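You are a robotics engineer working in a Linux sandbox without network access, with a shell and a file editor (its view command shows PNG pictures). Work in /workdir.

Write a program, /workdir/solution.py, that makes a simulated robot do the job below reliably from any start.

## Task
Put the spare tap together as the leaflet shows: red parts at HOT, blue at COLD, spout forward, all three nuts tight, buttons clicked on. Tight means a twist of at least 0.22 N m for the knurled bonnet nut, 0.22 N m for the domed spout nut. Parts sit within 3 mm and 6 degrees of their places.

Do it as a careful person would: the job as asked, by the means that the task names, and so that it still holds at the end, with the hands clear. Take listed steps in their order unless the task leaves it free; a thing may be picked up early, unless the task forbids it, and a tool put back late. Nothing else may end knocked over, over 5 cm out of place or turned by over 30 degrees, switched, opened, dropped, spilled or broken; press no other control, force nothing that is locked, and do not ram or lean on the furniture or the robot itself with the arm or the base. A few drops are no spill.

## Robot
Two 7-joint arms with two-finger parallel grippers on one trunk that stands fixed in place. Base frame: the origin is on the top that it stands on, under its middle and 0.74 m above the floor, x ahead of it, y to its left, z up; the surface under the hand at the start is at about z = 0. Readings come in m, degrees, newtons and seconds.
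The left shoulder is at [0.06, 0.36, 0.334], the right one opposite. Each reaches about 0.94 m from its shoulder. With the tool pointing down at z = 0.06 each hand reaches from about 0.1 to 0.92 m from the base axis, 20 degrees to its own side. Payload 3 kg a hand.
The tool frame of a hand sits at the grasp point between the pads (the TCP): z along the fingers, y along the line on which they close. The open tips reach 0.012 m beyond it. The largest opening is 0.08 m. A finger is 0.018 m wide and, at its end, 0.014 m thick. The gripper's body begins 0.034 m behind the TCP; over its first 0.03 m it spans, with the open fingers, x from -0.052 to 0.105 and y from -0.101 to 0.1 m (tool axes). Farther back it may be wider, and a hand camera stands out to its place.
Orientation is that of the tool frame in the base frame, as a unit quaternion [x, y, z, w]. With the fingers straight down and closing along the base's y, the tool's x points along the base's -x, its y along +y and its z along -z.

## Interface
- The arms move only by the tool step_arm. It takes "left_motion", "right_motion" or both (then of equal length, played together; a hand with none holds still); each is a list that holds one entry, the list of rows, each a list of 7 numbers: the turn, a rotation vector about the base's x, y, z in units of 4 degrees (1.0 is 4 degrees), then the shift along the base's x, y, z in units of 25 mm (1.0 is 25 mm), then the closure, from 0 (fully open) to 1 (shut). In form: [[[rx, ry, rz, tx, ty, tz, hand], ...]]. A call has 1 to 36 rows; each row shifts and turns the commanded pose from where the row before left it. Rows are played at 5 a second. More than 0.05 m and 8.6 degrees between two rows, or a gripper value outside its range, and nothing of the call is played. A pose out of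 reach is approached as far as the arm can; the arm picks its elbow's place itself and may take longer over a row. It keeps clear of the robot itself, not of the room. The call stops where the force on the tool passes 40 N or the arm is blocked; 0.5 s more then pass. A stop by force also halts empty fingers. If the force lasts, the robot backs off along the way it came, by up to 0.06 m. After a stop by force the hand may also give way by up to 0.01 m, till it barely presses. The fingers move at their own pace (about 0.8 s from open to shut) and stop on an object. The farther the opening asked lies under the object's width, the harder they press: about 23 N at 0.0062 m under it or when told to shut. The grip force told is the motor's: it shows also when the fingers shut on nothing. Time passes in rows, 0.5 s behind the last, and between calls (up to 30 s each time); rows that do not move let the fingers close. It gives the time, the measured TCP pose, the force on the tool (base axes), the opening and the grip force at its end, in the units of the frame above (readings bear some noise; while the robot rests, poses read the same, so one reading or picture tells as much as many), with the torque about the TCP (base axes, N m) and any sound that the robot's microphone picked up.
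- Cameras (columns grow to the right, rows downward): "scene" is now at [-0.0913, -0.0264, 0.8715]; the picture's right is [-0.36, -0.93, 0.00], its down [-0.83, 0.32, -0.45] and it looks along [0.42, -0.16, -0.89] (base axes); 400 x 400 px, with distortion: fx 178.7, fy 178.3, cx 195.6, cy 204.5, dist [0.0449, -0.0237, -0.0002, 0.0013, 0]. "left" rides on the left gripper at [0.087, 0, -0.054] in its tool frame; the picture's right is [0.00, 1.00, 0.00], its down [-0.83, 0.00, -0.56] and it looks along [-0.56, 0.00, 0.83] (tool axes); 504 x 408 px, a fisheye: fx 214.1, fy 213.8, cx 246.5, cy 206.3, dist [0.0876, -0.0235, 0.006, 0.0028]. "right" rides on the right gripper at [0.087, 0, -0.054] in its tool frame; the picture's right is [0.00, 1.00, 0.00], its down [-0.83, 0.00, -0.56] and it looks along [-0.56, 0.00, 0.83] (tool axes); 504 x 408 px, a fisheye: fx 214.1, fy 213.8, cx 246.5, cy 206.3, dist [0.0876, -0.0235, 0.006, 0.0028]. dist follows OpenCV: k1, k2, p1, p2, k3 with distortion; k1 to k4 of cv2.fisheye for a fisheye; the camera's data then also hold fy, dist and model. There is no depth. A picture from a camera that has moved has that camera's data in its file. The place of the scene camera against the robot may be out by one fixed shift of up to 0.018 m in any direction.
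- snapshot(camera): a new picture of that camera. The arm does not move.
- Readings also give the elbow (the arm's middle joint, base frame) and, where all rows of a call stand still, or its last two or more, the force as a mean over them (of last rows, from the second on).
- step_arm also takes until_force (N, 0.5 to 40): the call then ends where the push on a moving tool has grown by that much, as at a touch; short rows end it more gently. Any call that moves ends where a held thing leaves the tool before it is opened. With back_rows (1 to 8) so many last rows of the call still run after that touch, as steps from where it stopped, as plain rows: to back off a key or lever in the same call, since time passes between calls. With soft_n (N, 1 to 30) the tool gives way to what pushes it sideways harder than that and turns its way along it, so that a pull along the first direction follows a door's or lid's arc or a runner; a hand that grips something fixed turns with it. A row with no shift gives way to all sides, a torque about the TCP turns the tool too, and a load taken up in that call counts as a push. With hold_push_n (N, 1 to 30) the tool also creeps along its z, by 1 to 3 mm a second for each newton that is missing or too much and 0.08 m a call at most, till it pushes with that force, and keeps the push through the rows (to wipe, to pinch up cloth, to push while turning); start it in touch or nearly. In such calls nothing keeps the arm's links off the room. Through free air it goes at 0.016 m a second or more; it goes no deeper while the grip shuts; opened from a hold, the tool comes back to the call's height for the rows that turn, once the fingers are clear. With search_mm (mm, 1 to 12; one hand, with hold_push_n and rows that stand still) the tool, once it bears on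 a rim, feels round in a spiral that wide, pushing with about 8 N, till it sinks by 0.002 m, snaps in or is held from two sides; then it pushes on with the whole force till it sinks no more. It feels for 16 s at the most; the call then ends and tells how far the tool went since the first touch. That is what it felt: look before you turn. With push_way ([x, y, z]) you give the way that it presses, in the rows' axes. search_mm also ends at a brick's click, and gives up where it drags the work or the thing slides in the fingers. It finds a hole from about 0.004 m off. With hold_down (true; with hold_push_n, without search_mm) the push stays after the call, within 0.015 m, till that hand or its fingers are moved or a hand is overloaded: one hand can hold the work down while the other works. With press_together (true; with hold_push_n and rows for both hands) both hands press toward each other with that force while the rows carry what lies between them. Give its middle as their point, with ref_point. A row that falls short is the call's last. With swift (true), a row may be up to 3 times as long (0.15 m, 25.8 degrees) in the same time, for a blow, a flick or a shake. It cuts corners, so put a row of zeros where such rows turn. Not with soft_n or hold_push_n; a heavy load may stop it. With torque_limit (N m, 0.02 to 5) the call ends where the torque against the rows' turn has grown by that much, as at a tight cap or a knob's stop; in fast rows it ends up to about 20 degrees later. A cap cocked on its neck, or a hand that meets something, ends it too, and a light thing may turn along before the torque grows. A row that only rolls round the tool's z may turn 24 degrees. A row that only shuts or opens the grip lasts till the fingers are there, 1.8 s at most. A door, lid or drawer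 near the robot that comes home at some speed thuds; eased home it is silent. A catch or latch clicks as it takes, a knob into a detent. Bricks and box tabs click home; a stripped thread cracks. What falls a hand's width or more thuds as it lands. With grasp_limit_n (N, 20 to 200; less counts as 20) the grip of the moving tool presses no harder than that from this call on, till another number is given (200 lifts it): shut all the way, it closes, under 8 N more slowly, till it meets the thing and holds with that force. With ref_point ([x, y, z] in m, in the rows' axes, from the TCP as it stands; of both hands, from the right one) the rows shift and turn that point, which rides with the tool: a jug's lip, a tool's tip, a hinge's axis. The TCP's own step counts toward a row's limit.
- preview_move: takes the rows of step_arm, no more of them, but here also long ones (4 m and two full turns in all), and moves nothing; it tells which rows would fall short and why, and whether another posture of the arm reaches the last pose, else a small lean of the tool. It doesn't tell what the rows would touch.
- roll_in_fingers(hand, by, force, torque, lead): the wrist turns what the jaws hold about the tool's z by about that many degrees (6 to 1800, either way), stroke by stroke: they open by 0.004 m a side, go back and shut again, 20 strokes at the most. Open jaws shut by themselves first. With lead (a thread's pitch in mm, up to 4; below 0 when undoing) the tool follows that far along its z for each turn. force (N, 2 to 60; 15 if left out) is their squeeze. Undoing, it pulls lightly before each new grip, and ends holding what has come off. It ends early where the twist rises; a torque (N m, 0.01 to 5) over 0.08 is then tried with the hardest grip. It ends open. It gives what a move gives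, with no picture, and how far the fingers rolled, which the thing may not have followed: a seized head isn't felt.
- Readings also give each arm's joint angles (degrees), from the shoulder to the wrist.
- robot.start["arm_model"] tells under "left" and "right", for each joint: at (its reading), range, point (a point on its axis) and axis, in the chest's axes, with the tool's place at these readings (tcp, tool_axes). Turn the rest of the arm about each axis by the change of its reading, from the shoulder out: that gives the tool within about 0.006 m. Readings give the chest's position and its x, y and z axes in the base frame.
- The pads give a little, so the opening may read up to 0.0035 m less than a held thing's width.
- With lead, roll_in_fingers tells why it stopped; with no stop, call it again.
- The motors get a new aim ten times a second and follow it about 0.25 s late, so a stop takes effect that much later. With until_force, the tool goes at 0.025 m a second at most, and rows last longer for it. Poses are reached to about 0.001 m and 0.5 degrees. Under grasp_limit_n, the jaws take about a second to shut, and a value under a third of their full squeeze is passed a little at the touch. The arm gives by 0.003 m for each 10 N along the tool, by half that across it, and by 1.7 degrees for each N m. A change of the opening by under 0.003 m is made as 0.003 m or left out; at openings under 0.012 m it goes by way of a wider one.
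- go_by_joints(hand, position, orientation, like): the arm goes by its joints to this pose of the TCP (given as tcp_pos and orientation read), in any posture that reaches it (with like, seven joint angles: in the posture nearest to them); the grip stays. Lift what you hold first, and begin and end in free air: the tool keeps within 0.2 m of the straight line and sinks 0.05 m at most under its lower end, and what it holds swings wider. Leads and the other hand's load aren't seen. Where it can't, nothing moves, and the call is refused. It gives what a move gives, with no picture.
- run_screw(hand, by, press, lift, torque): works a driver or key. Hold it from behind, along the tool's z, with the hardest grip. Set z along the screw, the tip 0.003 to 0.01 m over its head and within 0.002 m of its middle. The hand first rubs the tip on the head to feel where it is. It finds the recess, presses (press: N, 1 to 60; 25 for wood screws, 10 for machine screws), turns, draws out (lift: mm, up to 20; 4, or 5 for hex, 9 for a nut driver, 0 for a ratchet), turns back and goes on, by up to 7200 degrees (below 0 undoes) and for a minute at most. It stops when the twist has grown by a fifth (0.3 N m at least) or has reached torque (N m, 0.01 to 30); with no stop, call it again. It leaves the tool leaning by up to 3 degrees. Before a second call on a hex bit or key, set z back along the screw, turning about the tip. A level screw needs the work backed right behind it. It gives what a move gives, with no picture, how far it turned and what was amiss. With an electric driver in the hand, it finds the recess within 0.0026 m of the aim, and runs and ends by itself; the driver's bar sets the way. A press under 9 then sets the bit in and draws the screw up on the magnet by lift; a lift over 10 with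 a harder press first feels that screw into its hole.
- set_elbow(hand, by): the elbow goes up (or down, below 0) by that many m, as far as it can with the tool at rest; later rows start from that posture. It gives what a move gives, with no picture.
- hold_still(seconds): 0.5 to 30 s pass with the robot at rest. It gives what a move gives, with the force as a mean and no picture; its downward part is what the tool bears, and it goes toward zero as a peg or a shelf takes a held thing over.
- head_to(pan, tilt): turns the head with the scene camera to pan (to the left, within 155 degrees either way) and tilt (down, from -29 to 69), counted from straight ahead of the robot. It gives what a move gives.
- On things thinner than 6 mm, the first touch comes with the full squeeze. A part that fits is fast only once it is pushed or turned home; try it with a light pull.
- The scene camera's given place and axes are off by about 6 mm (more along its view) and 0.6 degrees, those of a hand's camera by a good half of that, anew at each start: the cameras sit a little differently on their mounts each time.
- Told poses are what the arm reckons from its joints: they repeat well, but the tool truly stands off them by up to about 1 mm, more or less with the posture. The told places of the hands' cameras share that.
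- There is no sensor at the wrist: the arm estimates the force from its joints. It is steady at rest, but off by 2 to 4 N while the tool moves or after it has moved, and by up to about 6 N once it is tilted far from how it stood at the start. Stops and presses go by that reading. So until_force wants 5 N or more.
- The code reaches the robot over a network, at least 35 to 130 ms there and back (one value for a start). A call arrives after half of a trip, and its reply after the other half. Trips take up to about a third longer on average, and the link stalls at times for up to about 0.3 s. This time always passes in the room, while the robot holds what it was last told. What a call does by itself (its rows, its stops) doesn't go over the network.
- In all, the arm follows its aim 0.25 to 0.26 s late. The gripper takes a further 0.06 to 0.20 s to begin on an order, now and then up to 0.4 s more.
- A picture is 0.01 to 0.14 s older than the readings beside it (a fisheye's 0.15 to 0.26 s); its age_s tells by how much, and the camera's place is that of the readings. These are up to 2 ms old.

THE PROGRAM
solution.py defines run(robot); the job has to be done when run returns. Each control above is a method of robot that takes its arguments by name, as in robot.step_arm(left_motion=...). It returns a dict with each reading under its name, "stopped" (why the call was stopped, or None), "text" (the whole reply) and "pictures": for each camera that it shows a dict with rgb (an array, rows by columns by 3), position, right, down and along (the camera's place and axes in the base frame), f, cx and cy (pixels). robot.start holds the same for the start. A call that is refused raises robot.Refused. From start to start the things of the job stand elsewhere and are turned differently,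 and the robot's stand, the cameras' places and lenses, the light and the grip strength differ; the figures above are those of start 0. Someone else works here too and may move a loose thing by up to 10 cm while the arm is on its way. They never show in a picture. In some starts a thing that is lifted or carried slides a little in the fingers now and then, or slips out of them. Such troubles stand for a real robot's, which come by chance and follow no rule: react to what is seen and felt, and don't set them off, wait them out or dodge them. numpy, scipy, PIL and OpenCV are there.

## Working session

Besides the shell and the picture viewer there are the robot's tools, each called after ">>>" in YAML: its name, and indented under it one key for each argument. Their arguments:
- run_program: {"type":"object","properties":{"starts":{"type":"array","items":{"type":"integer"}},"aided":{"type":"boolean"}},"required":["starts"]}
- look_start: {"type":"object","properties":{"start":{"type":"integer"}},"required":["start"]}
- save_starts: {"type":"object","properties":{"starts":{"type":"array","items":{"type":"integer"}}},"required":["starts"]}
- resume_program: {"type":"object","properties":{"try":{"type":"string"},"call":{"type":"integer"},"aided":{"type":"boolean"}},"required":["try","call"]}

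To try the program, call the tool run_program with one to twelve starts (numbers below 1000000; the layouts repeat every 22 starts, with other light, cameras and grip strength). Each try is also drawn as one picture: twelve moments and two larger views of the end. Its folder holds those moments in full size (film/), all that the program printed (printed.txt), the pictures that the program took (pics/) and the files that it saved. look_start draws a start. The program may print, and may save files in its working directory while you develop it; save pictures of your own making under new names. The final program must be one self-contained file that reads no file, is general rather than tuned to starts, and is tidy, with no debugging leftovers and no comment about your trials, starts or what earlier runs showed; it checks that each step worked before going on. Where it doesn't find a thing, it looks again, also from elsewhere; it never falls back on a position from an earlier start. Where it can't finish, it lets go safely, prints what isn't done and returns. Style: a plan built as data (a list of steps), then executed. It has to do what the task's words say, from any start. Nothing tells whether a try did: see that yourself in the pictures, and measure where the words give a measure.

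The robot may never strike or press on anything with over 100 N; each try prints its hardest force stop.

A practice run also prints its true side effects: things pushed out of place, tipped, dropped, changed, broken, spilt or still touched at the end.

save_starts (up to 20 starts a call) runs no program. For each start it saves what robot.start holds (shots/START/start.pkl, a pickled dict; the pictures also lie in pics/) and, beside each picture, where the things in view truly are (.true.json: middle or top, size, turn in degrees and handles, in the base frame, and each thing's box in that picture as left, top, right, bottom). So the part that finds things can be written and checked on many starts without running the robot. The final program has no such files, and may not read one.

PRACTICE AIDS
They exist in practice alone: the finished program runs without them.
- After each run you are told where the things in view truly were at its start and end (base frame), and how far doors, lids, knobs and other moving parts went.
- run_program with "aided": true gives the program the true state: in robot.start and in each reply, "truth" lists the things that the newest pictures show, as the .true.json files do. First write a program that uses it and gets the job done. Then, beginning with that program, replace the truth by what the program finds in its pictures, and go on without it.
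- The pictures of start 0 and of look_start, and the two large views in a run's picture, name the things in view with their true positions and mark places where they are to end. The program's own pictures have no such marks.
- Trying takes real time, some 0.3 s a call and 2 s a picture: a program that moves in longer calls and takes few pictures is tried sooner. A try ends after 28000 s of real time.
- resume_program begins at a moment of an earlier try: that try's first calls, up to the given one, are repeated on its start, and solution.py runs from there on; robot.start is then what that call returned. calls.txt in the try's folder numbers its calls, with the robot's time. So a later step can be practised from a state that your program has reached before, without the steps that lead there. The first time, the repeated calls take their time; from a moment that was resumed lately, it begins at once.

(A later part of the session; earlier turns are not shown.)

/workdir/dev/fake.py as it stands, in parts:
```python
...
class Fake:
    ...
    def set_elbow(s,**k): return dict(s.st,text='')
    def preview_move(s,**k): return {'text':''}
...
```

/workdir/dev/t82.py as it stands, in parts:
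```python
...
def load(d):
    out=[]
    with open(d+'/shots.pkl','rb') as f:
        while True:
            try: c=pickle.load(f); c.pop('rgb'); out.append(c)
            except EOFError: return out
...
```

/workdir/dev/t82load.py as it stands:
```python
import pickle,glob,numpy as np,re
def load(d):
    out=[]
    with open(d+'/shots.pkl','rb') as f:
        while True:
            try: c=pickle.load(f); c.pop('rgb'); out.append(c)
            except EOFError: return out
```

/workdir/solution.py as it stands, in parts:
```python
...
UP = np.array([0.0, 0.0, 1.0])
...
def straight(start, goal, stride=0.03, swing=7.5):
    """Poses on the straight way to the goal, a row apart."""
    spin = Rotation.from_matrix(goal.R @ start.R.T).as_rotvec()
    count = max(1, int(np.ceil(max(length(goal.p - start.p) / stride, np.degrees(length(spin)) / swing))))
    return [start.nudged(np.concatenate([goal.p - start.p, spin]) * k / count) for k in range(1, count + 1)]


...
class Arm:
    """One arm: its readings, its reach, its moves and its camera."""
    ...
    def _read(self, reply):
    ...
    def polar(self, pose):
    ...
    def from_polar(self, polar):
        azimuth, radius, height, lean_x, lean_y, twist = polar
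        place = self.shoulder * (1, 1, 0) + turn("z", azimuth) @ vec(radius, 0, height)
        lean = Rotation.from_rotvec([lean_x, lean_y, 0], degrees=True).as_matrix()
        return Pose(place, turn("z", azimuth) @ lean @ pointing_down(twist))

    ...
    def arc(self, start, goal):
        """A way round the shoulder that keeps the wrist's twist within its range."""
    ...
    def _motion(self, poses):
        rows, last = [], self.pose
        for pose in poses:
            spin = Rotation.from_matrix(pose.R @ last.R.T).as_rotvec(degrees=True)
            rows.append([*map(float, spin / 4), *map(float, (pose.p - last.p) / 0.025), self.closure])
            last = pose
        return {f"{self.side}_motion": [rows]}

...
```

```bash
cd /workdir; python - <<'E'
import itertools,glob,json
L=[l.split() for l in open('runs/064_start165/calls.txt')]
last=max(i for i,l in enumerate(L) if l[3]=='snapshot')
print(' '.join(f"{g[0][0]}:{k[:7]}x{len(g)}@{g[0][1]}" for k,g in ((k,list(g)) for k,g in itertools.groupby(L[last-25:],key=lambda l:l[3])))[:1500])
fs=sorted(glob.glob('runs/064_start165/pics/*.json'),key=lambda f:int(f.split('/')[-1].split('_')[0]))
for f in fs[-6:]:
    j=json.load(open(f)); print(f[-14:],j['position'],j['right'],j['along'])
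E
cat src/g_arm.py
```

```text
886:snapshox1@1316.3 887:step_arx7@1317.3 894:previewx1@1325.8 895:step_arx1@1328.8 896:set_elbx2@1330.2 898:previewx1@1331.2 899:step_arx2@1333.2 901:snapshox1@1334.0 902:step_arx2@1335.8 904:snapshox1@1336.7 905:step_arx6@1337.9 911:snapshox1@1347.7 912:previewx5@1347.8 917:step_arx1@1350.3 918:previewx2@1350.4 920:step_arx1@1352.8 921:previewx6@1352.9 927:step_arx1@1355.3 928:previewx6@1355.4 934:step_arx1@1357.8 935:previewx5@1357.9 940:step_arx1@1360.2 941:previewx6@1360.5 947:step_arx3@1362.9 950:previewx13@1366.0 963:step_arx1@1369.4 964:previewx13@1369.5 977:step_arx1@1372.6 978:previewx6@1372.7 984:step_arx1@1375.1 985:previewx11@1375.2 996:step_arx1@1378.2 997:previewx12@1378.4 1009:step_arx1@1381.3 1010:previewx12@1381.4 1022:step_arx4@1384.5 1026:previewx6@1387.9 1032:step_arx1@1390.5 1033:previewx11@1390.6 1044:step_arx1@1393.5 1045:previewx6@1393.6 1051:step_arx1@1396.1 1052:previewx11@1396.2 1063:step_arx1@1399.1 1064:previewx6@1399.2 1070:step_arx1@1401.8 1071:previewx11@1401.9 1082:step_arx4@1405.7 1086:previewx7@1409.2 1093:step_arx1@1411.8 1094:previewx13@1411.9 1107:step_arx1@1414.8 1108:previewx7@1415.0 1115:step_arx1@1417.8 1116:previewx13@1417.9 1129:step_arx1@1420.8 1130:previewx7@1421.0 1137:step_arx1@1423.6 1138:previewx13@1423.7 1151:step_arx4@1426.7 1155:previewx9@1430.1 1164:step_arx1@1432.9 1165:previewx13@1433.0 1178:step_arx1@1436.0 1179:previewx9@1436.1 1188:step_arx1@1439.1 1189:previewx13@1439.2 1202:step_arx1@1442.2 1203:previewx9@1442.2 12
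929_right.json [0.3655, -0.51, 0.1528] [-0.4997, 0.8662, -0.0044] [0.721, 0.413, -0.5565]
932_right.json [0.2753, -0.562, 0.0722] [-0.5001, 0.866, -0.0045] [0.7209, 0.4133, -0.5563]
945_right.json [0.2698, -0.5237, 0.0847] [-0.0876, 0.9961, 0.0046] [0.7542, 0.0694, -0.653]
960_right.json [0.4407, -0.3991, 0.1953] [-0.4682, 0.8836, 0.0031] [0.6703, 0.3575, -0.6503]
963_right.json [0.3544, -0.4446, 0.1759] [-0.4679, 0.8838, 0.0017] [0.6695, 0.3556, -0.6521]
971_right.json [0.3566, -0.4442, 0.1828] [-0.4698, 0.8827, -0.0024] [0.6657, 0.3525, -0.6577]
# ---------------------------------------------------------------- arms

FULL_OPENING = 0.08
WRIST_BACK, WRIST_ASIDE = 0.207, 0.088      # the wrist's centre from the TCP
WRIST_REACH = (0.215, 0.712)                # of the wrist's centre from the shoulder
TWIST_RANGE = 150.0                         # either side of the middle
TUCKED = 0.36                               # from the shoulder, for a swing round it


def straight(start, goal, stride=0.03, swing=7.5):
    """Poses on the straight way to the goal, a row apart."""
    spin = Rotation.from_matrix(goal.R @ start.R.T).as_rotvec()
    count = max(1, int(np.ceil(max(length(goal.p - start.p) / stride, np.degrees(length(spin)) / swing))))
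    return [start.nudged(np.concatenate([goal.p - start.p, spin]) * k / count) for k in range(1, count + 1)]


def camera_at(place, orientation):
    """The tool's pose that puts its camera at this place."""
    return Pose(place - orientation @ CAMERA_MOUNT.p, orientation)


class Arm:
    """One arm: its readings, its reach, its moves and its camera."""

    def __init__(self, robot, side):
        self.robot, self.side = robot, side
        self.sign = 1 if side == "left" else -1
        self.shoulder = np.array(robot.start["chest position"]) + robot.start["arm_model"][side]["point"][0]
        self.twist_middle = -45.0 * self.sign
        self.parking = self.from_polar((60 * self.sign, TUCKED, 0.36, 0, 0, 0))
        self.correction, self.gain = np.zeros(6), np.ones(3)
        self.closure = 0.0
        self.held = None        # a sighting in the tool's frame
        self.snags = []         # poses that the hand was kept from reaching, each with a cost for trying it again
        self.came_by = []       # the poses of the last journey
        self.heard = ""
        self._read(robot.start)

    def _read(self, reply):
        def value(name):
            return np.array(reply[f"{self.side}_{name}"], float)
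        self.pose = Pose(value("tcp_pos"), Rotation.from_quat(value("orientation")).as_matrix())
        self.force, self.opening, self.elbow = value("wrist_force"), float(value("opening")), value("elbow")
        self.clock = reply["time_s"]
        self.heard += "".join(line for line in reply.get("text", "").splitlines() if line.startswith("heard"))
        return reply.get("stopped")

    # Poses about the shoulder: azimuth, radius, height, lean (two numbers) and twist.

    def polar(self, pose):
        offset = pose.p - self.shoulder
        azimuth = bearing(offset)
        local = turn("z", -azimuth) @ pose.R @ pointing_down()
        lean = unit(cross(UP, local[:, 2])) * angle_between(UP, local[:, 2])
        twist = bearing((Rotation.from_rotvec(-lean, degrees=True).as_matrix() @ local)[:, 0])
        twist = self.twist_middle + wrap(twist - self.twist_middle)
        return vec(azimuth, length(offset[:2]), pose.p[2], lean[0], lean[1], twist)

    def from_polar(self, polar):
        azimuth, radius, height, lean_x, lean_y, twist = polar
        place = self.shoulder * (1, 1, 0) + turn("z", azimuth) @ vec(radius, 0, height)
        lean = Rotation.from_rotvec([lean_x, lean_y, 0], degrees=True).as_matrix()
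        return Pose(place, turn("z", azimuth) @ lean @ pointing_down(twist))

    def twist(self, pose):
        """The wrist's twist from the middle of its range."""
        return self.polar(pose)[5] - self.twist_middle

    def wrist(self, pose):
        """Where the wrist's centre is when the tool has this pose."""
        along = pose.R[:, 2]
        flange = pose.p - WRIST_BACK * along
        outward = unit((flange - self.shoulder) * (1, 1, 0))
        return flange - WRIST_ASIDE * unit(cross(along, cross(UP, outward)))

    def spare_reach(self, pose):
        span = length(self.wrist(pose) - self.shoulder)
        return min(span - WRIST_REACH[0], WRIST_REACH[1] - span)

    def reaches(self, pose):
        return self.spare_reach(pose) > 0 and abs(self.twist(pose)) < TWIST_RANGE

    def within_reach(self, pose):
        """The pose, moved toward or away from the shoulder as far as the reach needs."""
        outward = unit((pose.p - self.shoulder) * (1, 1, 0))
        shifts = sorted(np.arange(-0.3, 0.3, 0.005), key=abs)
        return next((pose + outward * s for s in shifts if self.spare_reach(pose + outward * s) > 0.012), pose)

    def tucked(self, pose):
        """The pose, drawn in toward the shoulder."""
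        offset = (pose.p - self.shoulder) * (1, 1, 0)
        return self.within_reach(pose + unit(offset) * min(TUCKED - length(offset), 0))

    def arc(self, start, goal):
        """A way round the shoulder that keeps the wrist's twist within its range."""
        a, b = self.polar(start), self.polar(goal)
        change = b - a
        shift = np.hypot(np.radians(change[0]) * max(a[1], b[1]), length(change[1:3]))
        lean = np.radians(length(a[3:5]) + length(b[3:5]))
        swing = abs(change[0] + change[5]) + length(change[3:5]) + abs(change[0]) * lean
        count = max(1, int(np.ceil(max(shift / 0.04, swing / 7.8))))
        return [self.from_polar(a + change * k / count) for k in range(1, count + 1)]

    # Moves

    def _motion(self, poses):
        rows, last = [], self.pose
        for pose in poses:
            spin = Rotation.from_matrix(pose.R @ last.R.T).as_rotvec(degrees=True)
            rows.append([*map(float, spin / 4), *map(float, (pose.p - last.p) / 0.025), self.closure])
            last = pose
        return {f"{self.side}_motion": [rows]}

    def can_follow(self, poses):
        samples = poses[::-1][::len(poses) // 30 + 1][::-1]
        return "would fall short" not in self.robot.preview_move(**self._motion(samples))["text"]

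    def play(self, poses, give=1.0, **options):
        """Lead the tool through these poses; gives the reason if the move was stopped.

        While the readings agree with the commanded pose, that pose is the steadier of the two and is kept.
        give widens that agreement for moves in which the work bends the arm.
        """
        for first in range(0, len(poses), 36):
            rows = poses[first:first + 36]
            if first and length(rows[0].p - self.pose.p) > 0.048:
                break
            start, aim = self.pose, rows[-1]
            stopped = self._read(self.robot.step_arm(**self._motion(rows), **options))
            if stopped:
                way = unit(aim.p - start.p)
                aim, give = Pose(start.p + way * ((self.pose.p - start.p) @ way), aim.R), 1.0
            if length(self.pose.p - aim.p) < 1.3 * MM * give and angle_apart(self.pose.R, aim.R) < 0.6 * give:
                self.pose = aim
            if stopped:
                return stopped
        return None

    def follow(self, poses):
        """Move through free air; tells whether the tool got to the last pose, as the robot keeps clear of itself."""
        stopped = self.play(list(poses) + [poses[-1]])
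        if stopped and not any(reason in stopped for reason in ("robot's body", "other arm")):
            raise Trouble(f"the {self.side} arm was stopped: {stopped}")
        return not stopped and length(self.pose.p - poses[-1].p) < 0.012

    def move(self, goal, stride=0.03):
        if not self.follow(straight(self.pose, goal, stride)):
            raise Trouble(f"the {self.side} arm fell short of its aim")

    def snag_cost(self, pose):
        return sum(cost for snag, cost in self.snags if length(pose.p - snag.p) < 0.015 and angle_apart(pose.R, snag.R) < 25)

    def raise_elbow(self):
        """With the elbow swung out the tool stands well off its told place, so the elbow is kept up."""
        across = unit(cross(UP, self.wrist(self.pose) - self.shoulder))
        for _ in range(2):
            if abs((self.elbow - self.shoulder) @ across) > 0.04:
                self._read(self.robot.set_elbow(hand=self.side, by=0.3))

    def feel(self, goal, force, stride):
        """Move slowly until something resists with this force; tells whether it did."""
        return self.play(straight(self.pose, goal, stride), until_force=force) is not None

    def set_opening(self, opening, **options):
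        self.closure = float(np.clip(1 - opening / FULL_OPENING, 0, 1))
        self.play([self.pose], give=4, **options)

    def grips(self):
        """Whether the jaws are shut on something as wide as the part that they are to hold."""
        grip, width = self.held.kind.grip, self.held.width
        return self.closure == 1 and max(min(grip.width, width) - grip.give, 0.004) < self.opening < width + 0.002

    def look(self):
        self.play([self.pose])
        picture = self.robot.snapshot(camera=self.side)["pictures"][self.side]
        return View(picture, self.pose.p, self.opening, self.correction, self.gain)
```

View /workdir/runs/064_start165/film.png

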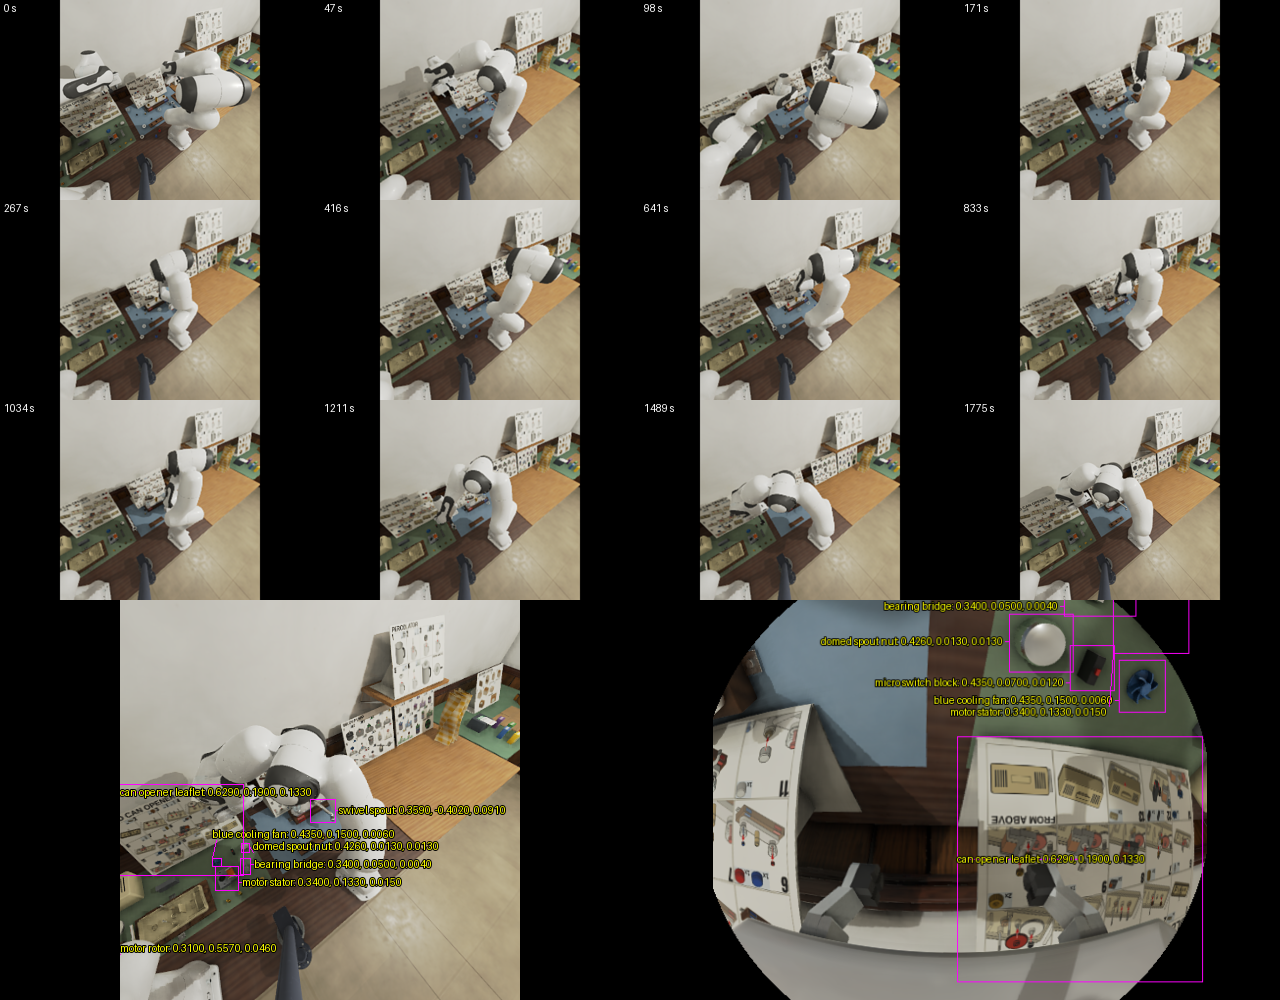

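```bash
cd /workdir; cat > /tmp/d165.py <<'E'

def run(robot):
    s=robot.start; a=Arm(robot,'right'); print(s['right_joint angles'],s['right_elbow'],a.polar(a.pose).round(2))
    print([(j['range']) for j in s['arm_model']['right']] if isinstance(s.get('arm_model',{}).get('right'),list) else s['arm_model']['right'].get('range'))
    def pv(poses):
        samples = poses[::-1][::len(poses) // 30 + 1][::-1]
        print('   ',robot.preview_move(**a._motion(samples))['text'][:420].replace('\n',' '))
    up=straight(a.pose,a.pose+UP*0.1); pv(up)
    pv(up+a.arc(up[-1],a.parking))
    pv(up+a.arc(up[-1],a.from_polar((0,.4,.3,0,0,45))))
    for by in (0.3,-0.3,0.3):
        r=robot.set_elbow(hand='right',by=by); a._read(r); print(by,r['right_joint angles'],r['right_elbow']); pv(up+a.arc(up[-1],a.parking))
E
dev/build.sh solution.py /tmp/d165.py; sed -n '1,/    def look_closely/p' src/j_handle.py; sed -n '1,/^class Bench/p' src/h_bench.py
```

```text
# ---------------------------------------------------------------- taking up and setting down

PLAY = 0.010                        # of the open jaws round a part
TIGHT_JAWS = (PLAY, 0.0), (0.004, 0.0), (0.012, -0.004), (0.012, 0.004)     # play, and how far off the middle
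RAKING_JAWS = (0.02, -0.008), (0.02, 0.008), (0.034, -0.015), (0.034, 0.015)      # one finger draws the part in
AWKWARD = 12.0                      # a cost from which a better way is worth a search
BASE_CLEARANCE = 0.094              # that the robot keeps between a hand's body and the axis of an arm's base
MOST_ROLL = 27                      # of a grip in which the spout can be set down upright
STAND_OFF = 0.13                    # of a hand from the spout before and after it is passed on
LIFT = 0.04                         # from a grasp to the pose from which the hand looks and comes down
FINGER_COST = {BLOCKED: np.inf, GRAZE: 24.0, 0.0: 12.0, 0.002: 4.0, 0.005: 1.5, 0.010: 0.0}
BODY_COST = {BLOCKED: np.inf, GRAZE: 32.0, 0.0: 16.0, 0.002: 9.0, 0.005: 2.5, 0.010: 0.0}


@dataclass
class Approach:
    """A way to come down to a part: the tool's pose in the part's frame, and the jaws' opening.

    To take the part up, grasp is that pose once the jaws have shut, and suits tells whether it can be fitted so.
    To shove it along the table, the tool goes on by the vector shove, and may bear on it with so many newtons.
    """
    cost: float
    arm: Arm
    entry: Pose
    opening: float
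    grasp: Pose = None
    suits: bool = False
    shove: np.ndarray = None
    bears: float = 0.0

    def goal(self, seen):
        return seen.pose @ self.entry

    def hover(self, seen):
        return self.arm.within_reach(self.goal(seen) + UP * LIFT)


def least_cost(approaches):
    return min((approach.cost for approach in approaches), default=np.inf)


def unlike(approaches):
    """The approaches without those that are much like a better one."""
    kept = []
    for approach in approaches:
        if all(other.arm is not approach.arm or angle_apart(other.entry.R, approach.entry.R) > 14 for other in kept):
            kept.append(approach)
            yield approach


def part_grasp(kind, pitch, aside):
    """The tool's pose on an upright part: the fingertips' lowest corner is at the grip's height, or lower for a safe bite."""
    R = pointing_down(0, pitch)
    aside = np.clip(aside - np.clip(pitch / 4, -5, 5) * MM, -6 * MM, 6 * MM)
    rise = max((aside - corner) * R[2, 0] for corner in (-0.009, 0.009))
    return Pose(UP * min(kind.grip.height + rise, kind.height - 0.003) - R @ vec(aside, 0, 0.012), R)


def shoving_poses(seen, way):
    """Poses of the hand for a shove, each with the jaws' opening and the force that it bears down with.

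    One fingertip of the open hand is in the hole of a ring or of the spout's hub, on top of a squat part or
    low behind a part; or both are behind it, nearly shut.
    """
    top, ahead = max(seen.pose.p, seen.pose @ (UP * seen.kind.height), key=lambda point: point[2]), unit(way)
    stands = abs(seen.pose.R[2, 2]) > 0.9
    if seen.kind in (RING, SPOUT):
        tips = [(top - UP * min(0.008, seen.kind.height - 0.002), yaw, side, 0)
                for yaw in range(0, 360, 15) for side in (-1, 1) if stands]
    else:
        back = ((seen.middle - seen.skin) @ ahead).max()
        behind = vec(*seen.middle[:2], seen.skin[:, 2].min() + 0.004) - ahead * (back + 0.012)
        tips = [(behind - ahead * 0.007 * (side == 0) + cross(UP, ahead) * off, yaw, side, 0)
                for yaw in range(0, 360, 15) for side in (-1, 0, 1) for off in ((0,) if yaw % 90 else (0, -0.004, 0.004))]
        tips += [(top + UP * MM + ahead * seen.kind.radius / 2, yaw, side, 6)
                 for yaw in range(0, 360, 30) for side in (-1, 1) if stands and seen.kind.height < seen.kind.radius]
    for (tip, yaw, side, bears), pitch in itertools.product(tips, (-15, 0, 15, 25, 35, 45, 54)):
        R = pointing_down(bearing(way) + yaw, pitch)
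        pose = Pose(tip - R @ vec(-0.009 * np.sign(pitch), side * (FULL_OPENING / 2 + 0.007), 0.012), R)
        yield pose, FULL_OPENING if side else 0.002, bears


def shoved(seen, way):
    """A part after a shove; the spout's nozzle trails after its hub."""
    tail = 2 * (seen.middle - seen.pose.p)
    swing = bearing(tail - way) - bearing(tail) if seen.kind is SPOUT else 0
    return replace(seen, pose=Pose(seen.pose.p + way, turn("z", swing) @ seen.pose.R))


def tube_grasp(station, roll, yaw=0.0, pitch=0.0):
    """The tool's pose on the spout's tube; at yaw 0 the camera is on the side of the hub."""
    R = turn("x", roll) @ pointing_down(yaw, pitch)
    return TUBE @ Pose(vec(station, 0, 0) - R @ vec(0, 0, 0.003), R)


def roll_round_tube(grasp):
    behind = -TUBE.R.T @ grasp.R[:, 2]
    return float(np.degrees(np.arctan2(-behind[1], behind[2])))


def level_roll(spout):
    """The roll round the tube of a grip from straight above."""
    return roll_round_tube(Pose(np.zeros(3), spout.R.T @ pointing_down()))


def part_grasps(seen, tight):
    """Ways to grip a small part, each as (cost, grasp, whether it suits the fitting)."""
    grip = seen.kind.grip
    pitches = (-22, -15, -7, 0, 7, 14, 21, 28, 35, 40, 45, 50) if tight else (-15, 0, 10, 20, 30, 40)
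    for pitch, aside in itertools.product(pitches, (-4, 0, 4) if tight else (0,)):
        grasp = part_grasp(seen.kind, pitch, aside * MM)
        suits = abs(pitch) <= grip.lean and (aside == 0 or grip.lean > 0)
        for yaw in range(0, 360, 5 if tight else 10):
            yield abs(pitch) / 12 + abs(aside) / 4, Pose(np.zeros(3), turn("z", yaw)) @ grasp, suits


def release(held):
    """The pose over the origin in which to let go of a part: as upright as the hand's room over the table allows."""
    if not held.fallen:
        return settled(held.kind, SPOUT_AT_REST if held.kind is SPOUT else np.eye(3))
    options = []
    for pitch in range(-51, 67, 3):
        tool = Pose(np.zeros(3), pointing_down(0, pitch))
        foot, tips, body = ((tool @ points)[:, 2].min() for points in (held.skin, finger_points(0), HAND_BODY))
        floor = min(foot, tips, body - 0.008)
        if foot - floor < 0.007:
            pose = settled(held.kind, tool.R @ held.pose.R) + UP * (foot - floor)
            options.append((pose.R[2, 2] - abs(pitch) / 2000, pose))
    return max(options, key=lambda option: option[0])[1]


def righting_grasps(seen, tight):
    """The same for a fallen part, which is gripped across its axis and is righted by a change of the hand's pitch."""
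    axis, height = seen.pose.R[:, 2], seen.kind.height
    point, ground = seen.pose @ (UP * max(height / 2, height - 0.014)), seen.skin[:, 2].min()
    stands, upside_down = abs(axis[2]) > 0.7, axis[2] < -0.7
    for yaw, pitch in itertools.product((0,) if stands else (bearing(axis), bearing(-axis)), range(-27, 58, 6)):
        R = pointing_down(yaw, pitch)
        pose = Pose(point - 0.006 * R[:, 2], R)
        grasp = seen.pose.inverse() @ (pose + UP * max(ground + 0.001 - (pose @ finger_points(0))[:, 2].min(), 0))
        if seen.kind.shape.distance(grasp @ HAND_BODY).min() > 0.003:
            lean = angle_between(release(replace(seen, pose=grasp.inverse())).R[:, 2], UP) - 90 * upside_down
            for spin in range(0, 360, 10) if stands else (0,):
                yield max(lean - 6, 0) / 2, Pose(np.zeros(3), turn("z", spin)) @ grasp, False
    if tight and abs(axis[2]) < 0.25 and 0.008 < height < 0.04:
        yield from endwise_grasps(seen)


def endwise_grasps(seen):
    """Grips on the two ends of a part that lies on its side, good only for taking it to a place with more room."""
    middle, ground = seen.pose @ (UP * seen.kind.height / 2), seen.skin[:, 2].min()
    for side, pitch, aside in itertools.product((-90, 90), (-15, 0, 15, 30, 45), (-6, -3, 0, 3, 6)):
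        R = pointing_down(bearing(seen.pose.R[:, 2]) + side, pitch)
        pose = Pose(middle - R @ vec(aside * MM, 0, 0.006), R)
        grasp = seen.pose.inverse() @ (pose + UP * max(ground + 0.001 - (pose @ finger_points(0))[:, 2].min(), 0))
        if seen.kind.shape.distance(grasp @ HAND_BODY).min() > 0.003:
            yield 1.5 * AWKWARD + abs(pitch) / 12 + abs(aside) / 2, grasp, False


def sees_through_hub(grasp):
    """Whether the camera looks down the hub's bore in this grip, as it must to lead the spout onto its post."""
    camera = grasp @ CAMERA_MOUNT.p
    return length(camera[:2]) < 0.011 and camera[2] > 0.07 and abs(roll_round_tube(grasp)) < 11


def spout_grasps(seen, tight):
    """The same for the spout, which is gripped by its tube."""
    level = level_roll(seen.pose)
    grasps = [(abs(station - 0.075) / 0.01 + abs(pitch - 18) / 10 + abs(roll) / 5, tube_grasp(station, roll, 0, pitch))
              for station, roll, pitch in itertools.product((0.067, 0.075, 0.083), (-8, 0, 8), (10, 18, 26)) if abs(level) < 40]
    stations = np.arange(0.03, 0.145, 0.01) if tight else (0.04, 0.055, 0.07, 0.09)
    for station, lean, yaw, pitch in itertools.product(stations, range(-30, 31, 10), (0, 180), range(-15, 50, 15)):
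        cost = abs(station - 0.05) / 0.02 + abs(pitch - 5) / 15 + min(abs(wrap(level + lean)), 35) / 15 + abs(lean) / 30
        cost += 6 * (abs(level) < 50 and abs(level + lean) > MOST_ROLL) + 8 * (station > 0.125)
        grasps.append((cost, tube_grasp(station, level + lean, yaw, pitch)))
    return [(cost, grasp, sees_through_hub(grasp)) for cost, grasp in grasps
            if SPOUT_SHAPE.distance(grasp @ HAND_BODY[::3]).min() > 0.004]


def next_grasp(seen):
    """The grasp in which a part is to be taken up from where it rests, or None if any side will do."""
    if seen.kind is SPOUT:
        return tube_grasp(0.075, 0, 0, 18)
    return min(righting_grasps(seen, False), key=lambda option: option[0])[1] if abs(seen.pose.R[2, 2]) < 0.7 else None


class Handler(Scout):
    """Finds parts, takes them up and sets them aside."""

    def __init__(self, robot):
        super().__init__(robot)
        self.spout_moved = False
        self.missed = []        # places where a close look did not show the part
        self.searched = collections.Counter()       # by kind, how many searches have been made for the step in hand

    def rate(self, seen, relief, tight=False, jaws=((PLAY, 0.0),)):
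        """The approaches to a part that an arm reaches and that have room."""
        grasps = spout_grasps if seen.kind is SPOUT else righting_grasps if seen.fallen else part_grasps
        for cost, grasp, suits in grasps(seen, tight):
            width = round(replace(seen, pose=grasp.inverse()).width, 4)
            for play, off in jaws:
                entry = grasp @ Pose(vec(0, off, 0))
                pose = seen.pose @ entry
                fingers = pose @ finger_points(width + play)
                room = FINGER_COST[relief.room(fingers)]
                if room == np.inf or off and relief.room(seen.core + off * pose.R[:, 1]) < 0:
                    continue
                total = cost + room + 2 * tight + 2 * (play < PLAY) + abs(off) / 0.001 + self.clutter_cost(seen, pose, fingers)
                for arm in self.arms:
                    fits = suits and arm is self.worker and abs(off) < 0.005
                    extra = self.arm_cost(arm, pose, relief) + 6 * (not fits)
                    if extra < np.inf:
                        yield Approach(total + extra, arm, entry, width + play, grasp, fits)

    def clutter_cost(self, seen, pose, fingers):
        """For fingers that come down on something unknown, and for a hand that comes low over it."""
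        clutter, body, tips = self.bench.clutter, pose @ HAND_BODY[::2], fingers[fingers[:, 2] < 0.022]
        tips = tips[seen.kind.shape.distance(seen.pose.local(tips)) > 0.009]
        under_tips, under_body = (clutter[TABLE.cells(points)].sum() for points in (tips, body[body[:, 2] < 0.06]))
        return 5 * under_tips / (len(tips) + 30) + min(under_body / 25, 2)

    def arm_cost(self, arm, pose, relief):
        """For a pose near the arm's limits, near the other arm, with little room for the hand or like one that has failed."""
        if (spare := arm.spare_reach(pose)) < 0 or (twist := abs(arm.twist(pose))) > TWIST_RANGE:
            return np.inf
        other = self.other(arm)
        base = min((arm.shoulder[:2], other.shoulder[:2]), key=lambda base: length(pose.p[:2] - base))
        if length(pose.p[:2] - base) < 0.22 and np.hypot(*((pose @ HAND_BODY)[:, :2] - base).T).min() < BASE_CLEARANCE:
            return np.inf
        return (BODY_COST[relief.body_room(arm, pose)] + twist / 150 + 4 * ramp(spare, 0.025, 0) + 2 * (arm is self.helper)
                + 4 * ramp(arm.spare_reach(pose + UP * LIFT), 0.012, 0)
                + 16 * ramp(length(arm.wrist(pose) - other.shoulder), 0.32, 0.2) + arm.snag_cost(pose))

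    def approaches(self, seen, without=(), coming=()):
        """The ways to take up a part, the best first."""
        relief = self.bench.relief(without=[seen, *without], coming=coming)
        found = list(self.rate(seen, relief))
        for jaws, awkward in ((TIGHT_JAWS, AWKWARD), (RAKING_JAWS, 2 * AWKWARD)):
            if least_cost(found) > awkward:
                found += self.rate(seen, relief, True, jaws)
        return sorted(found, key=lambda approach: approach.cost)

    def shoves(self, seen):
        """The ways to shove a part to where there is room to take it up, or room can be made; the best first."""
        bench, found = self.bench, []
        fixed, others, everything = (bench.relief(without=things) for things in (bench.loose, [seen], []))
        for heading, distance in itertools.product(range(0, 360, 30 if seen.kind is SPOUT else 15), (0.025, 0.045, 0.07)):
            way = turn("z", heading) @ vec(distance, 0, 0)
            shifts = np.linspace(0, way, 6)
            scrapes = others.room(np.concatenate([shoved(seen, shift).core for shift in shifts[1:]])) < 0
            if scrapes and (seen.kind is not SPOUT or distance > 0.05 or others.room(seen.pose.p + shifts + UP * 0.004) < 0):
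                continue
            then = least_cost(self.rate(shoved(seen, way), others))
            if then > AWKWARD:
                then = min(then, AWKWARD + least_cost(self.rate(shoved(seen, way), fixed)))
            for pose, opening, bears in shoving_poses(seen, way) if then < np.inf else ():
                fingers = pose @ finger_points(opening)
                room = FINGER_COST[others.room(np.concatenate(fingers + shifts[:, None]))]
                if room == np.inf or (seen.kind is not RING
                                      and everything.room(np.concatenate([fingers, pose @ HAND_BODY])) == BLOCKED):
                    continue
                for arm in self.arms:
                    cost = max(self.arm_cost(arm, pose + shift, others) for shift in shifts[::5]) + then + room
                    cost += 5 * bears + 2 * AWKWARD * scrapes + distance / 0.02 + self.clutter_cost(seen, pose, fingers)
                    cost += 8 * abs(np.sin(np.radians(2 * (bearing(pose.R[:, 1]) - heading)))) * (seen.kind not in (RING, SPOUT))
                    if cost < np.inf:
                        entry = seen.pose.inverse() @ pose
                        found.append(Approach(cost, arm, entry, opening, shove=way + unit(way) * 0.004, bears=bears))
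        return sorted(found, key=lambda approach: approach.cost)

    def look_closely(self, arm, seen, relief):
# ---------------------------------------------------------------- what is where

TAP_BODY = ((-47, -136, 0), (47, 136, 30)), ((-31, -130, 0), (31, 130, 50)), ((-12, -160, 0), (12, 160, 8))
# From the tap: the wall, the shelf on its right and the next job on its left.
SURROUNDINGS = ((284, -700, 0), (400, 800, 900)), ((45, -700, 0), (284, -530, 900)), ((-220, 620, 0), (284, 800, 130))
ROBOT_POST = ((-120, -33, 0), (83, 33, 110)), ((-40, -40, 0), (26, 40, 900))
ROBOT_FOOT = Shape.turned([(0, 50, 57)])
ARM_FLANGE = (((-100, -98, 0), (25, 98, 22)),)
ARM_BASE = Shape.turned([(0, 140, 76), (140, 420, 64)])
LEVELS = (0.0, 0.0135, DECK)        # that a part may fall on: the table, the boards and the tap
GRAZE = -0.002      # a last resort, for a hand that feels its way
MARGINS = (GRAZE, 0.0, 0.002, 0.005, 0.010)
BLOCKED = -1.0
HAND_BODY = np.concatenate([box_points(*box, 8 * MM) for box in hand_boxes(0)[:-6]])
WRIST = 0.062 * unit(box_points((-1, -1, -1), (1, 1, 1), 0.25))


def block_tops(frame, boxes):
    return frame @ np.concatenate([box_points(vec(*low[:2], high[2]) * MM, vec(*high) * MM, 1.4 * MM)
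                                   for low, high in boxes])


def stamped(heights, *clouds):
    heights = heights.astype(np.float32)
    for points in clouds:
        np.maximum.at(heights, TABLE.cells(points), points[:, 2])
    return heights


@functools.lru_cache(maxsize=64)
def finger_points(opening):
    return np.concatenate([box_points(*box, 4 * MM) for box in hand_boxes(opening)[-6:]])


def hands_gap(one, other):
    """The room between two hands at these poses, with their jaws half open."""
    boxes = hand_boxes(0.048)
    points = other.local(one @ np.concatenate([HAND_BODY, finger_points(0.048)]))
    points = points[points[:, 2] > -0.13, None]
    return float(np.linalg.norm(np.maximum(boxes[:, 0] - points, points - boxes[:, 1]).clip(0), axis=-1).min(initial=1.0))


class Relief:
    """A height map of what the hands have to keep clear of."""

    def __init__(self, heights):
        heights = cv2.morphologyEx(heights, cv2.MORPH_CLOSE, disc(1))
        self.grown = {}
        for margin in MARGINS:
            grown = (cv2.dilate if margin > 0 else cv2.erode)(heights, disc(round(abs(margin) / TABLE.cell)))
            self.grown[margin] = np.where(grown > 0, grown + margin, -MM)

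    def room(self, points):
        """The widest of the margins by which these points stay clear, or BLOCKED."""
        cells, heights = np.ravel_multi_index(TABLE.cells(points), TABLE.shape), points[:, 2]
        return next((margin for margin in MARGINS[::-1] if (heights > self.grown[margin].take(cells)).all()), BLOCKED)

    def body_room(self, arm, pose):
        points = np.concatenate([pose @ HAND_BODY, arm.wrist(pose) + WRIST])
        return self.room(points) if points[:, 2].min() > 0.005 else BLOCKED


class Bench:
```

>>> resume_program:
  try: "064_start165"
  call: 911

```text
start 165: the program ran to its end; ended at 1352 s after 9 calls; force stops 0; side effects: none; picture: runs/065_start165/film.png
truly, at the start (base frame, m): rubber valve seat middle [0.434, -0.147, 0.006], turned -47.0 degrees; red cartridge middle [0.156, -0.242, 0.03], turned -147.0 degrees; acrylic knob middle [0.342, -0.374, 0.016], turned -34.0 degrees; rubber valve seat middle [0.305, -0.247, 0.006], turned 49.0 degrees; blue cartridge middle [0.132, -0.188, 0.03], turned -69.0 degrees; acrylic knob middle [0.536, -0.096, 0.016], turned 73.0 degrees; spray diverter middle [0.391, -0.225, 0.017], turned 127.0 degrees; nylon bearing ring middle [0.19, -0.463, 0.004], turned -129.0 degrees; nylon bearing ring middle [0.364, -0.512, 0.004], turned -110.0 degrees; swivel spout middle [0.243, -0.549, 0.016], turned 96.0 degrees; knurled bonnet nut middle [0.278, -0.146, 0.008], turned 12.0 degrees; red index button middle [0.271, -0.496, 0.005], turned 12.0 degrees; knurled bonnet nut middle [0.203, -0.081, 0.008], turned -50.0 degrees; blue index button middle [0.296, -0.554, 0.005], turned -151.0 degrees; domed spout nut middle [0.426, 0.013, 0.013], turned -149.0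 degrees; spout rest middle [0.317, -0.642, 0.023], turned -89.0 degrees
truly, at the end (base frame, m): rubber valve seat middle [0.44, -0.502, 0.042], turned -127.0 degrees; acrylic knob middle [0.44, -0.502, 0.086], turned -41.0 degrees; rubber valve seat middle [0.44, -0.298, 0.042], turned 62.0 degrees; blue cartridge middle [0.44, -0.502, 0.078], turned -127.0 degrees; acrylic knob middle [0.44, -0.298, 0.086], turned 56.0 degrees; spray diverter middle [0.441, -0.4, 0.097], turned 89.0 degrees; nylon bearing ring middle [0.44, -0.4, 0.054], turned -97.0 degrees; nylon bearing ring middle [0.441, -0.4, 0.093], turned -86.0 degrees; swivel spout middle [0.359, -0.402, 0.091], turned -88.0 degrees; knurled bonnet nut middle [0.44, -0.502, 0.06], turned 60.0 degrees; red index button middle [0.441, -0.298, 0.107], turned 55.0 degrees; knurled bonnet nut middle [0.44, -0.298, 0.06], turned -23.0 degrees; blue index button middle [0.44, -0.502, 0.107], turned -139.0 degrees; domed spout nut middle [0.426, 0.013, 0.013], turned -149.0 degrees; tap leaflet middle [0.6, -0.396, 0.133], turned -87.0 degrees; cartridge holder middle [0.25, -0.27, 0.007], turned -90.0 degrees
[104.2, -24.9, -103.3, 137.4, 142.4, -28.2, -179.1] [0.175, -0.486, 0.613] [ -5.84   0.38   0.15   8.12 -12.34  33.86]
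[[-164.0, 164.0], [-99.0, 99.0], [-164.0, 164.0], [6.0, 174.0], [-164.0, 164.0], [-33.0, 179.0], [-209.0, 119.0]]
    right hand would fall short: row 3, 4 (row 3: joint 5, 6 at its end (1 is at the shoulder); short by 0.017 m and 1.0 degrees; another posture of the arm reaches the last pose)
    right hand would fall short: row 3, 4, 5, 6, 7, 8, 9, 10, 11, 12, 13, 14, 15, 16, 17, 18, 19 (row 3: joint 5, 6 at its end (1 is at the shoulder); short by 0.017 m and 1.0 degrees; another posture of the arm reaches the last pose)
    right hand would fall short: row 3, 4, 5, 6, 7, 8, 9 (row 3: joint 5, 6 at its end (1 is at the shoulder); short by 0.017 m and 1.0 degrees; another posture of the arm reaches the last pose)
0.3 [107.2, -21.7, -108.3, 136.2, 150.5, -26.7, -187.5] [0.176, -0.4721, 0.6181]
    right hand would fall short: row 3, 4, 5, 6, 7, 8, 9, 10, 11, 12, 13, 14, 15, 16, 17, 18, 19 (row 3: joint 5, 6 at its end (1 is at the shoulder); short by 0.017 m and 1.0 degrees; another posture of the arm reaches the last pose)
-0.3 [100.9, -30.6, -97.4, 139.5, 130.9, -31.4, -167.6] [0.172, -0.5111, 0.6009]
    right hand would fall short: row 3, 4, 5, 6, 7, 8, 9, 10, 11, 12, 13, 14, 15, 16, 17, 18, 19 (row 3: joint 5, 6 at its end (1 is at the shoulder); short by 0.017 m and 1.0 degrees; another posture of the arm reaches the last pose)
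0.3 [104.7, -24.2, -104.2, 137.2, 144.0, -27.8, -180.7] [0.175, -0.4828, 0.614]
    right hand would fall short: row 3, 4, 5, 6, 7, 8, 9, 10, 11, 12, 13, 14, 15, 16, 17, 18, 19 (row 3: joint 5, 6 at its end (1 is at the shoulder); short by 0.017 m and 1.0 degrees; another posture of the arm reaches the last pose)
```

```bash
cd /workdir; cat dev/fk.py | head -30; cd dev; cat > t93.py <<'E'
import glob,pickle,numpy as np
from t82load import load
for d in sorted(glob.glob('../runs/06[13]_start*')+glob.glob('../runs/056_start101')+glob.glob('../runs/059_start11*')):
    S=load(d); q=np.array([c['q'] for c in S])
    bad=[(c['n'],c['step'],c['side'][0],[int(x) for x in c['q']]) for c in S if abs(c['q'][4])>85 or abs(c['q'][2])>85 or c['q'][5]<5]
    print(d[-12:],len(S),'q3',int(abs(q[:,2]).max()),'q5',int(abs(q[:,4]).max()),'q6',int(q[:,5].min()),len(bad),bad[:1],bad[-1:])
E
timeout 100 python t93.py; python - <<'E'
import pickle,glob
s=pickle.load(open(glob.glob('/workdir/shots/*/start.pkl')[0],'rb')); print(s['arm_model']['left'])
E
```

```text
import numpy as np, pickle
from scipy.spatial.transform import Rotation as Rot
M=pickle.load(open('/workdir/shots/0/start.pkl','rb'))['arm_model']
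def fk(side,q):
    m=M[side]; R=np.eye(3); t=np.array([0,0,0.334]); pts=[]
    for a,p,at,qi in zip(m['axis'],m['point'],m['at'],q):
        p=np.array(p); pts.append(R@p+t)
        r=Rot.from_rotvec(np.array(a)*(qi-at),degrees=True).as_matrix()
        t=t+R@(p-r@p); R=R@r
    return R@np.array(m['tcp'])+t, R@np.array(m['tool_axes']).T, np.array(pts)
if __name__=='__main__':
    for q4 in (6,20,27,40,60,150,160,165,170,174):
        p,R,pts=fk('right',[0,0,0,q4,0,60,0]); print(q4,np.linalg.norm(pts[4]-pts[0]).round(4),(R.T@(pts[4]-p)).round(4))
056_start101 56 q3 49 q5 69 q6 -14 4 [(108, 0, 'r', [28, 9, -24, 168, -43, -5, -132])] [(153, 0, 'r', [32, 10, -29, 166, -52, -5, 60])]
059_start111 144 q3 161 q5 110 q6 2 8 [(493, 8, 'r', [-6, 6, 10, 170, -22, 3, 15])] [(773, 12, 'l', [44, 2, -21, 144, 110, 77, -58])]
059_start115 131 q3 106 q5 82 q6 3 4 [(550, 9, 'r', [9, 6, 13, 170, -23, 3, 46])] [(625, 11, 'r', [-25, -10, 105, 170, -19, 31, -23])]
059_start116 122 q3 43 q5 133 q6 -6 7 [(143, 0, 'r', [27, 5, 7, 171, -9, 4, -95])] [(630, 9, 'r', [43, 11, -1, 157, -115, 18, -23])]
061_start121 188 q3 138 q5 139 q6 -14 27 [(99, None, 'r', [-24, -3, -21, 155, -139, 15, -29])] [(1138, 14, 'r', [26, 13, -47, 159, 101, 25, -142])]
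061_start123 141 q3 147 q5 99 q6 -6 19 [(110, 0, 'r', [31, 9, -21, 170, -18, -6, -150])] [(839, 14, 'r', [57, 11, 28, 157, 99, 3, -135])]
061_start125 160 q3 57 q5 85 q6 -22 2 [(141, 0, 'r', [76, 25, -15, 138, -6, -22, -167])] [(900, 13, 'r', [48, -9, 13, 164, -85, 32, -40])]
061_start126 144 q3 80 q5 72 q6 -25 7 [(269, 3, 'r', [98, 23, -30, 146, -4, -25, -160])] [(859, 14, 'r', [-16, 7, -8, 168, 10, 4, -54])]
061_start128 186 q3 163 q5 74 q6 2 21 [(457, 5, 'r', [67, 18, 9, 149, -2, 2, -191])] [(1116, 14, 'r', [-31, 8, -6, 167, 8, 4, -35])]
061_start138 135 q3 50 q5 60 q6 4 2 [(140, 0, 'r', [18, 5, 13, 170, -18, 4, -79])] [(149, 0, 'r', [17, 5, 15, 170, -19, 4, -78])]
063_start133 137 q3 39 q5 109 q6 3 4 [(351, 5, 'r', [47, -7, 20, 161, -109, 21, -37])] [(663, 12, 'l', [41, 2, -18, 143, 109, 78, -57])]
063_start140 129 q3 113 q5 75 q6 3 6 [(58, None, 'l', [163, -37, -113, 122, -46, 51, -149])] [(615, 11, 'r', [45, 7, 15, 169, -24, 4, -94])]
063_start141 164 q3 44 q5 63 q6 4 2 [(99, 0, 'r', [26, 4, 6, 171, -6, 4, -129])] [(108, 0, 'r', [24, 4, 8, 171, -8, 4, -128])]
063_start142 172 q3 102 q5 146 q6 6 4 [(131, None, 'r', [-33, 10, 16, 139, -131, 13, -40])] [(923, 14, 'l', [55, 35, 15, 119, -90, 11, -85])]
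063_start143 303 q3 163 q5 139 q6 -32 149 [(97, None, 'r', [-23, -2, -22, 155, -139, 14, -28])] [(2131, 15, 'r', [99, -1, -143, 149, 30, 62, 24])]
063_start149 255 q3 119 q5 136 q6 2 12 [(118, None, 'r', [-11, 3, -4, 147, -136, 13, -31])] [(1487, 14, 'r', [8, -58, 111, 167, 55, 71, -58])]
{'at': [28.53, 19.32, 4.96, 95.79, -1.63, 64.81, 34.05], 'range': [[-164.0, 164.0], [-99.0, 99.0], [-164.0, 164.0], [6.0, 174.0], [-164.0, 164.0], [-33.0, 179.0], [-209.0, 119.0]], 'point': [[0.06, 0.36, 0.0], [0.06, 0.36, 0.0], [0.1518, 0.3101, 0.2982], [0.2166, 0.2667, 0.271], [0.5355, 0.0549, 0.1832], [0.5355, 0.0549, 0.1832], [0.6086, 0.0054, 0.0765]], 'axis': [[0.0, 0.0, -1.0], [0.4777, 0.8785, 0.0], [-0.2907, 0.158, -0.9437], [0.5476, 0.8363, -0.0286], [-0.7513, 0.5064, 0.4232], [0.5578, 0.83, -0.0029], [-0.0007, 0.0039, 1.0]], 'slides': [False, False, False, False, False, False, False], 'tcp': [0.6086, 0.005, -0.0235], 'tool_axes': [[-1.0, -0.0025, -0.0006], [-0.0025, 1.0, -0.0039], [0.0007, -0.0039, -1.0]]}
```

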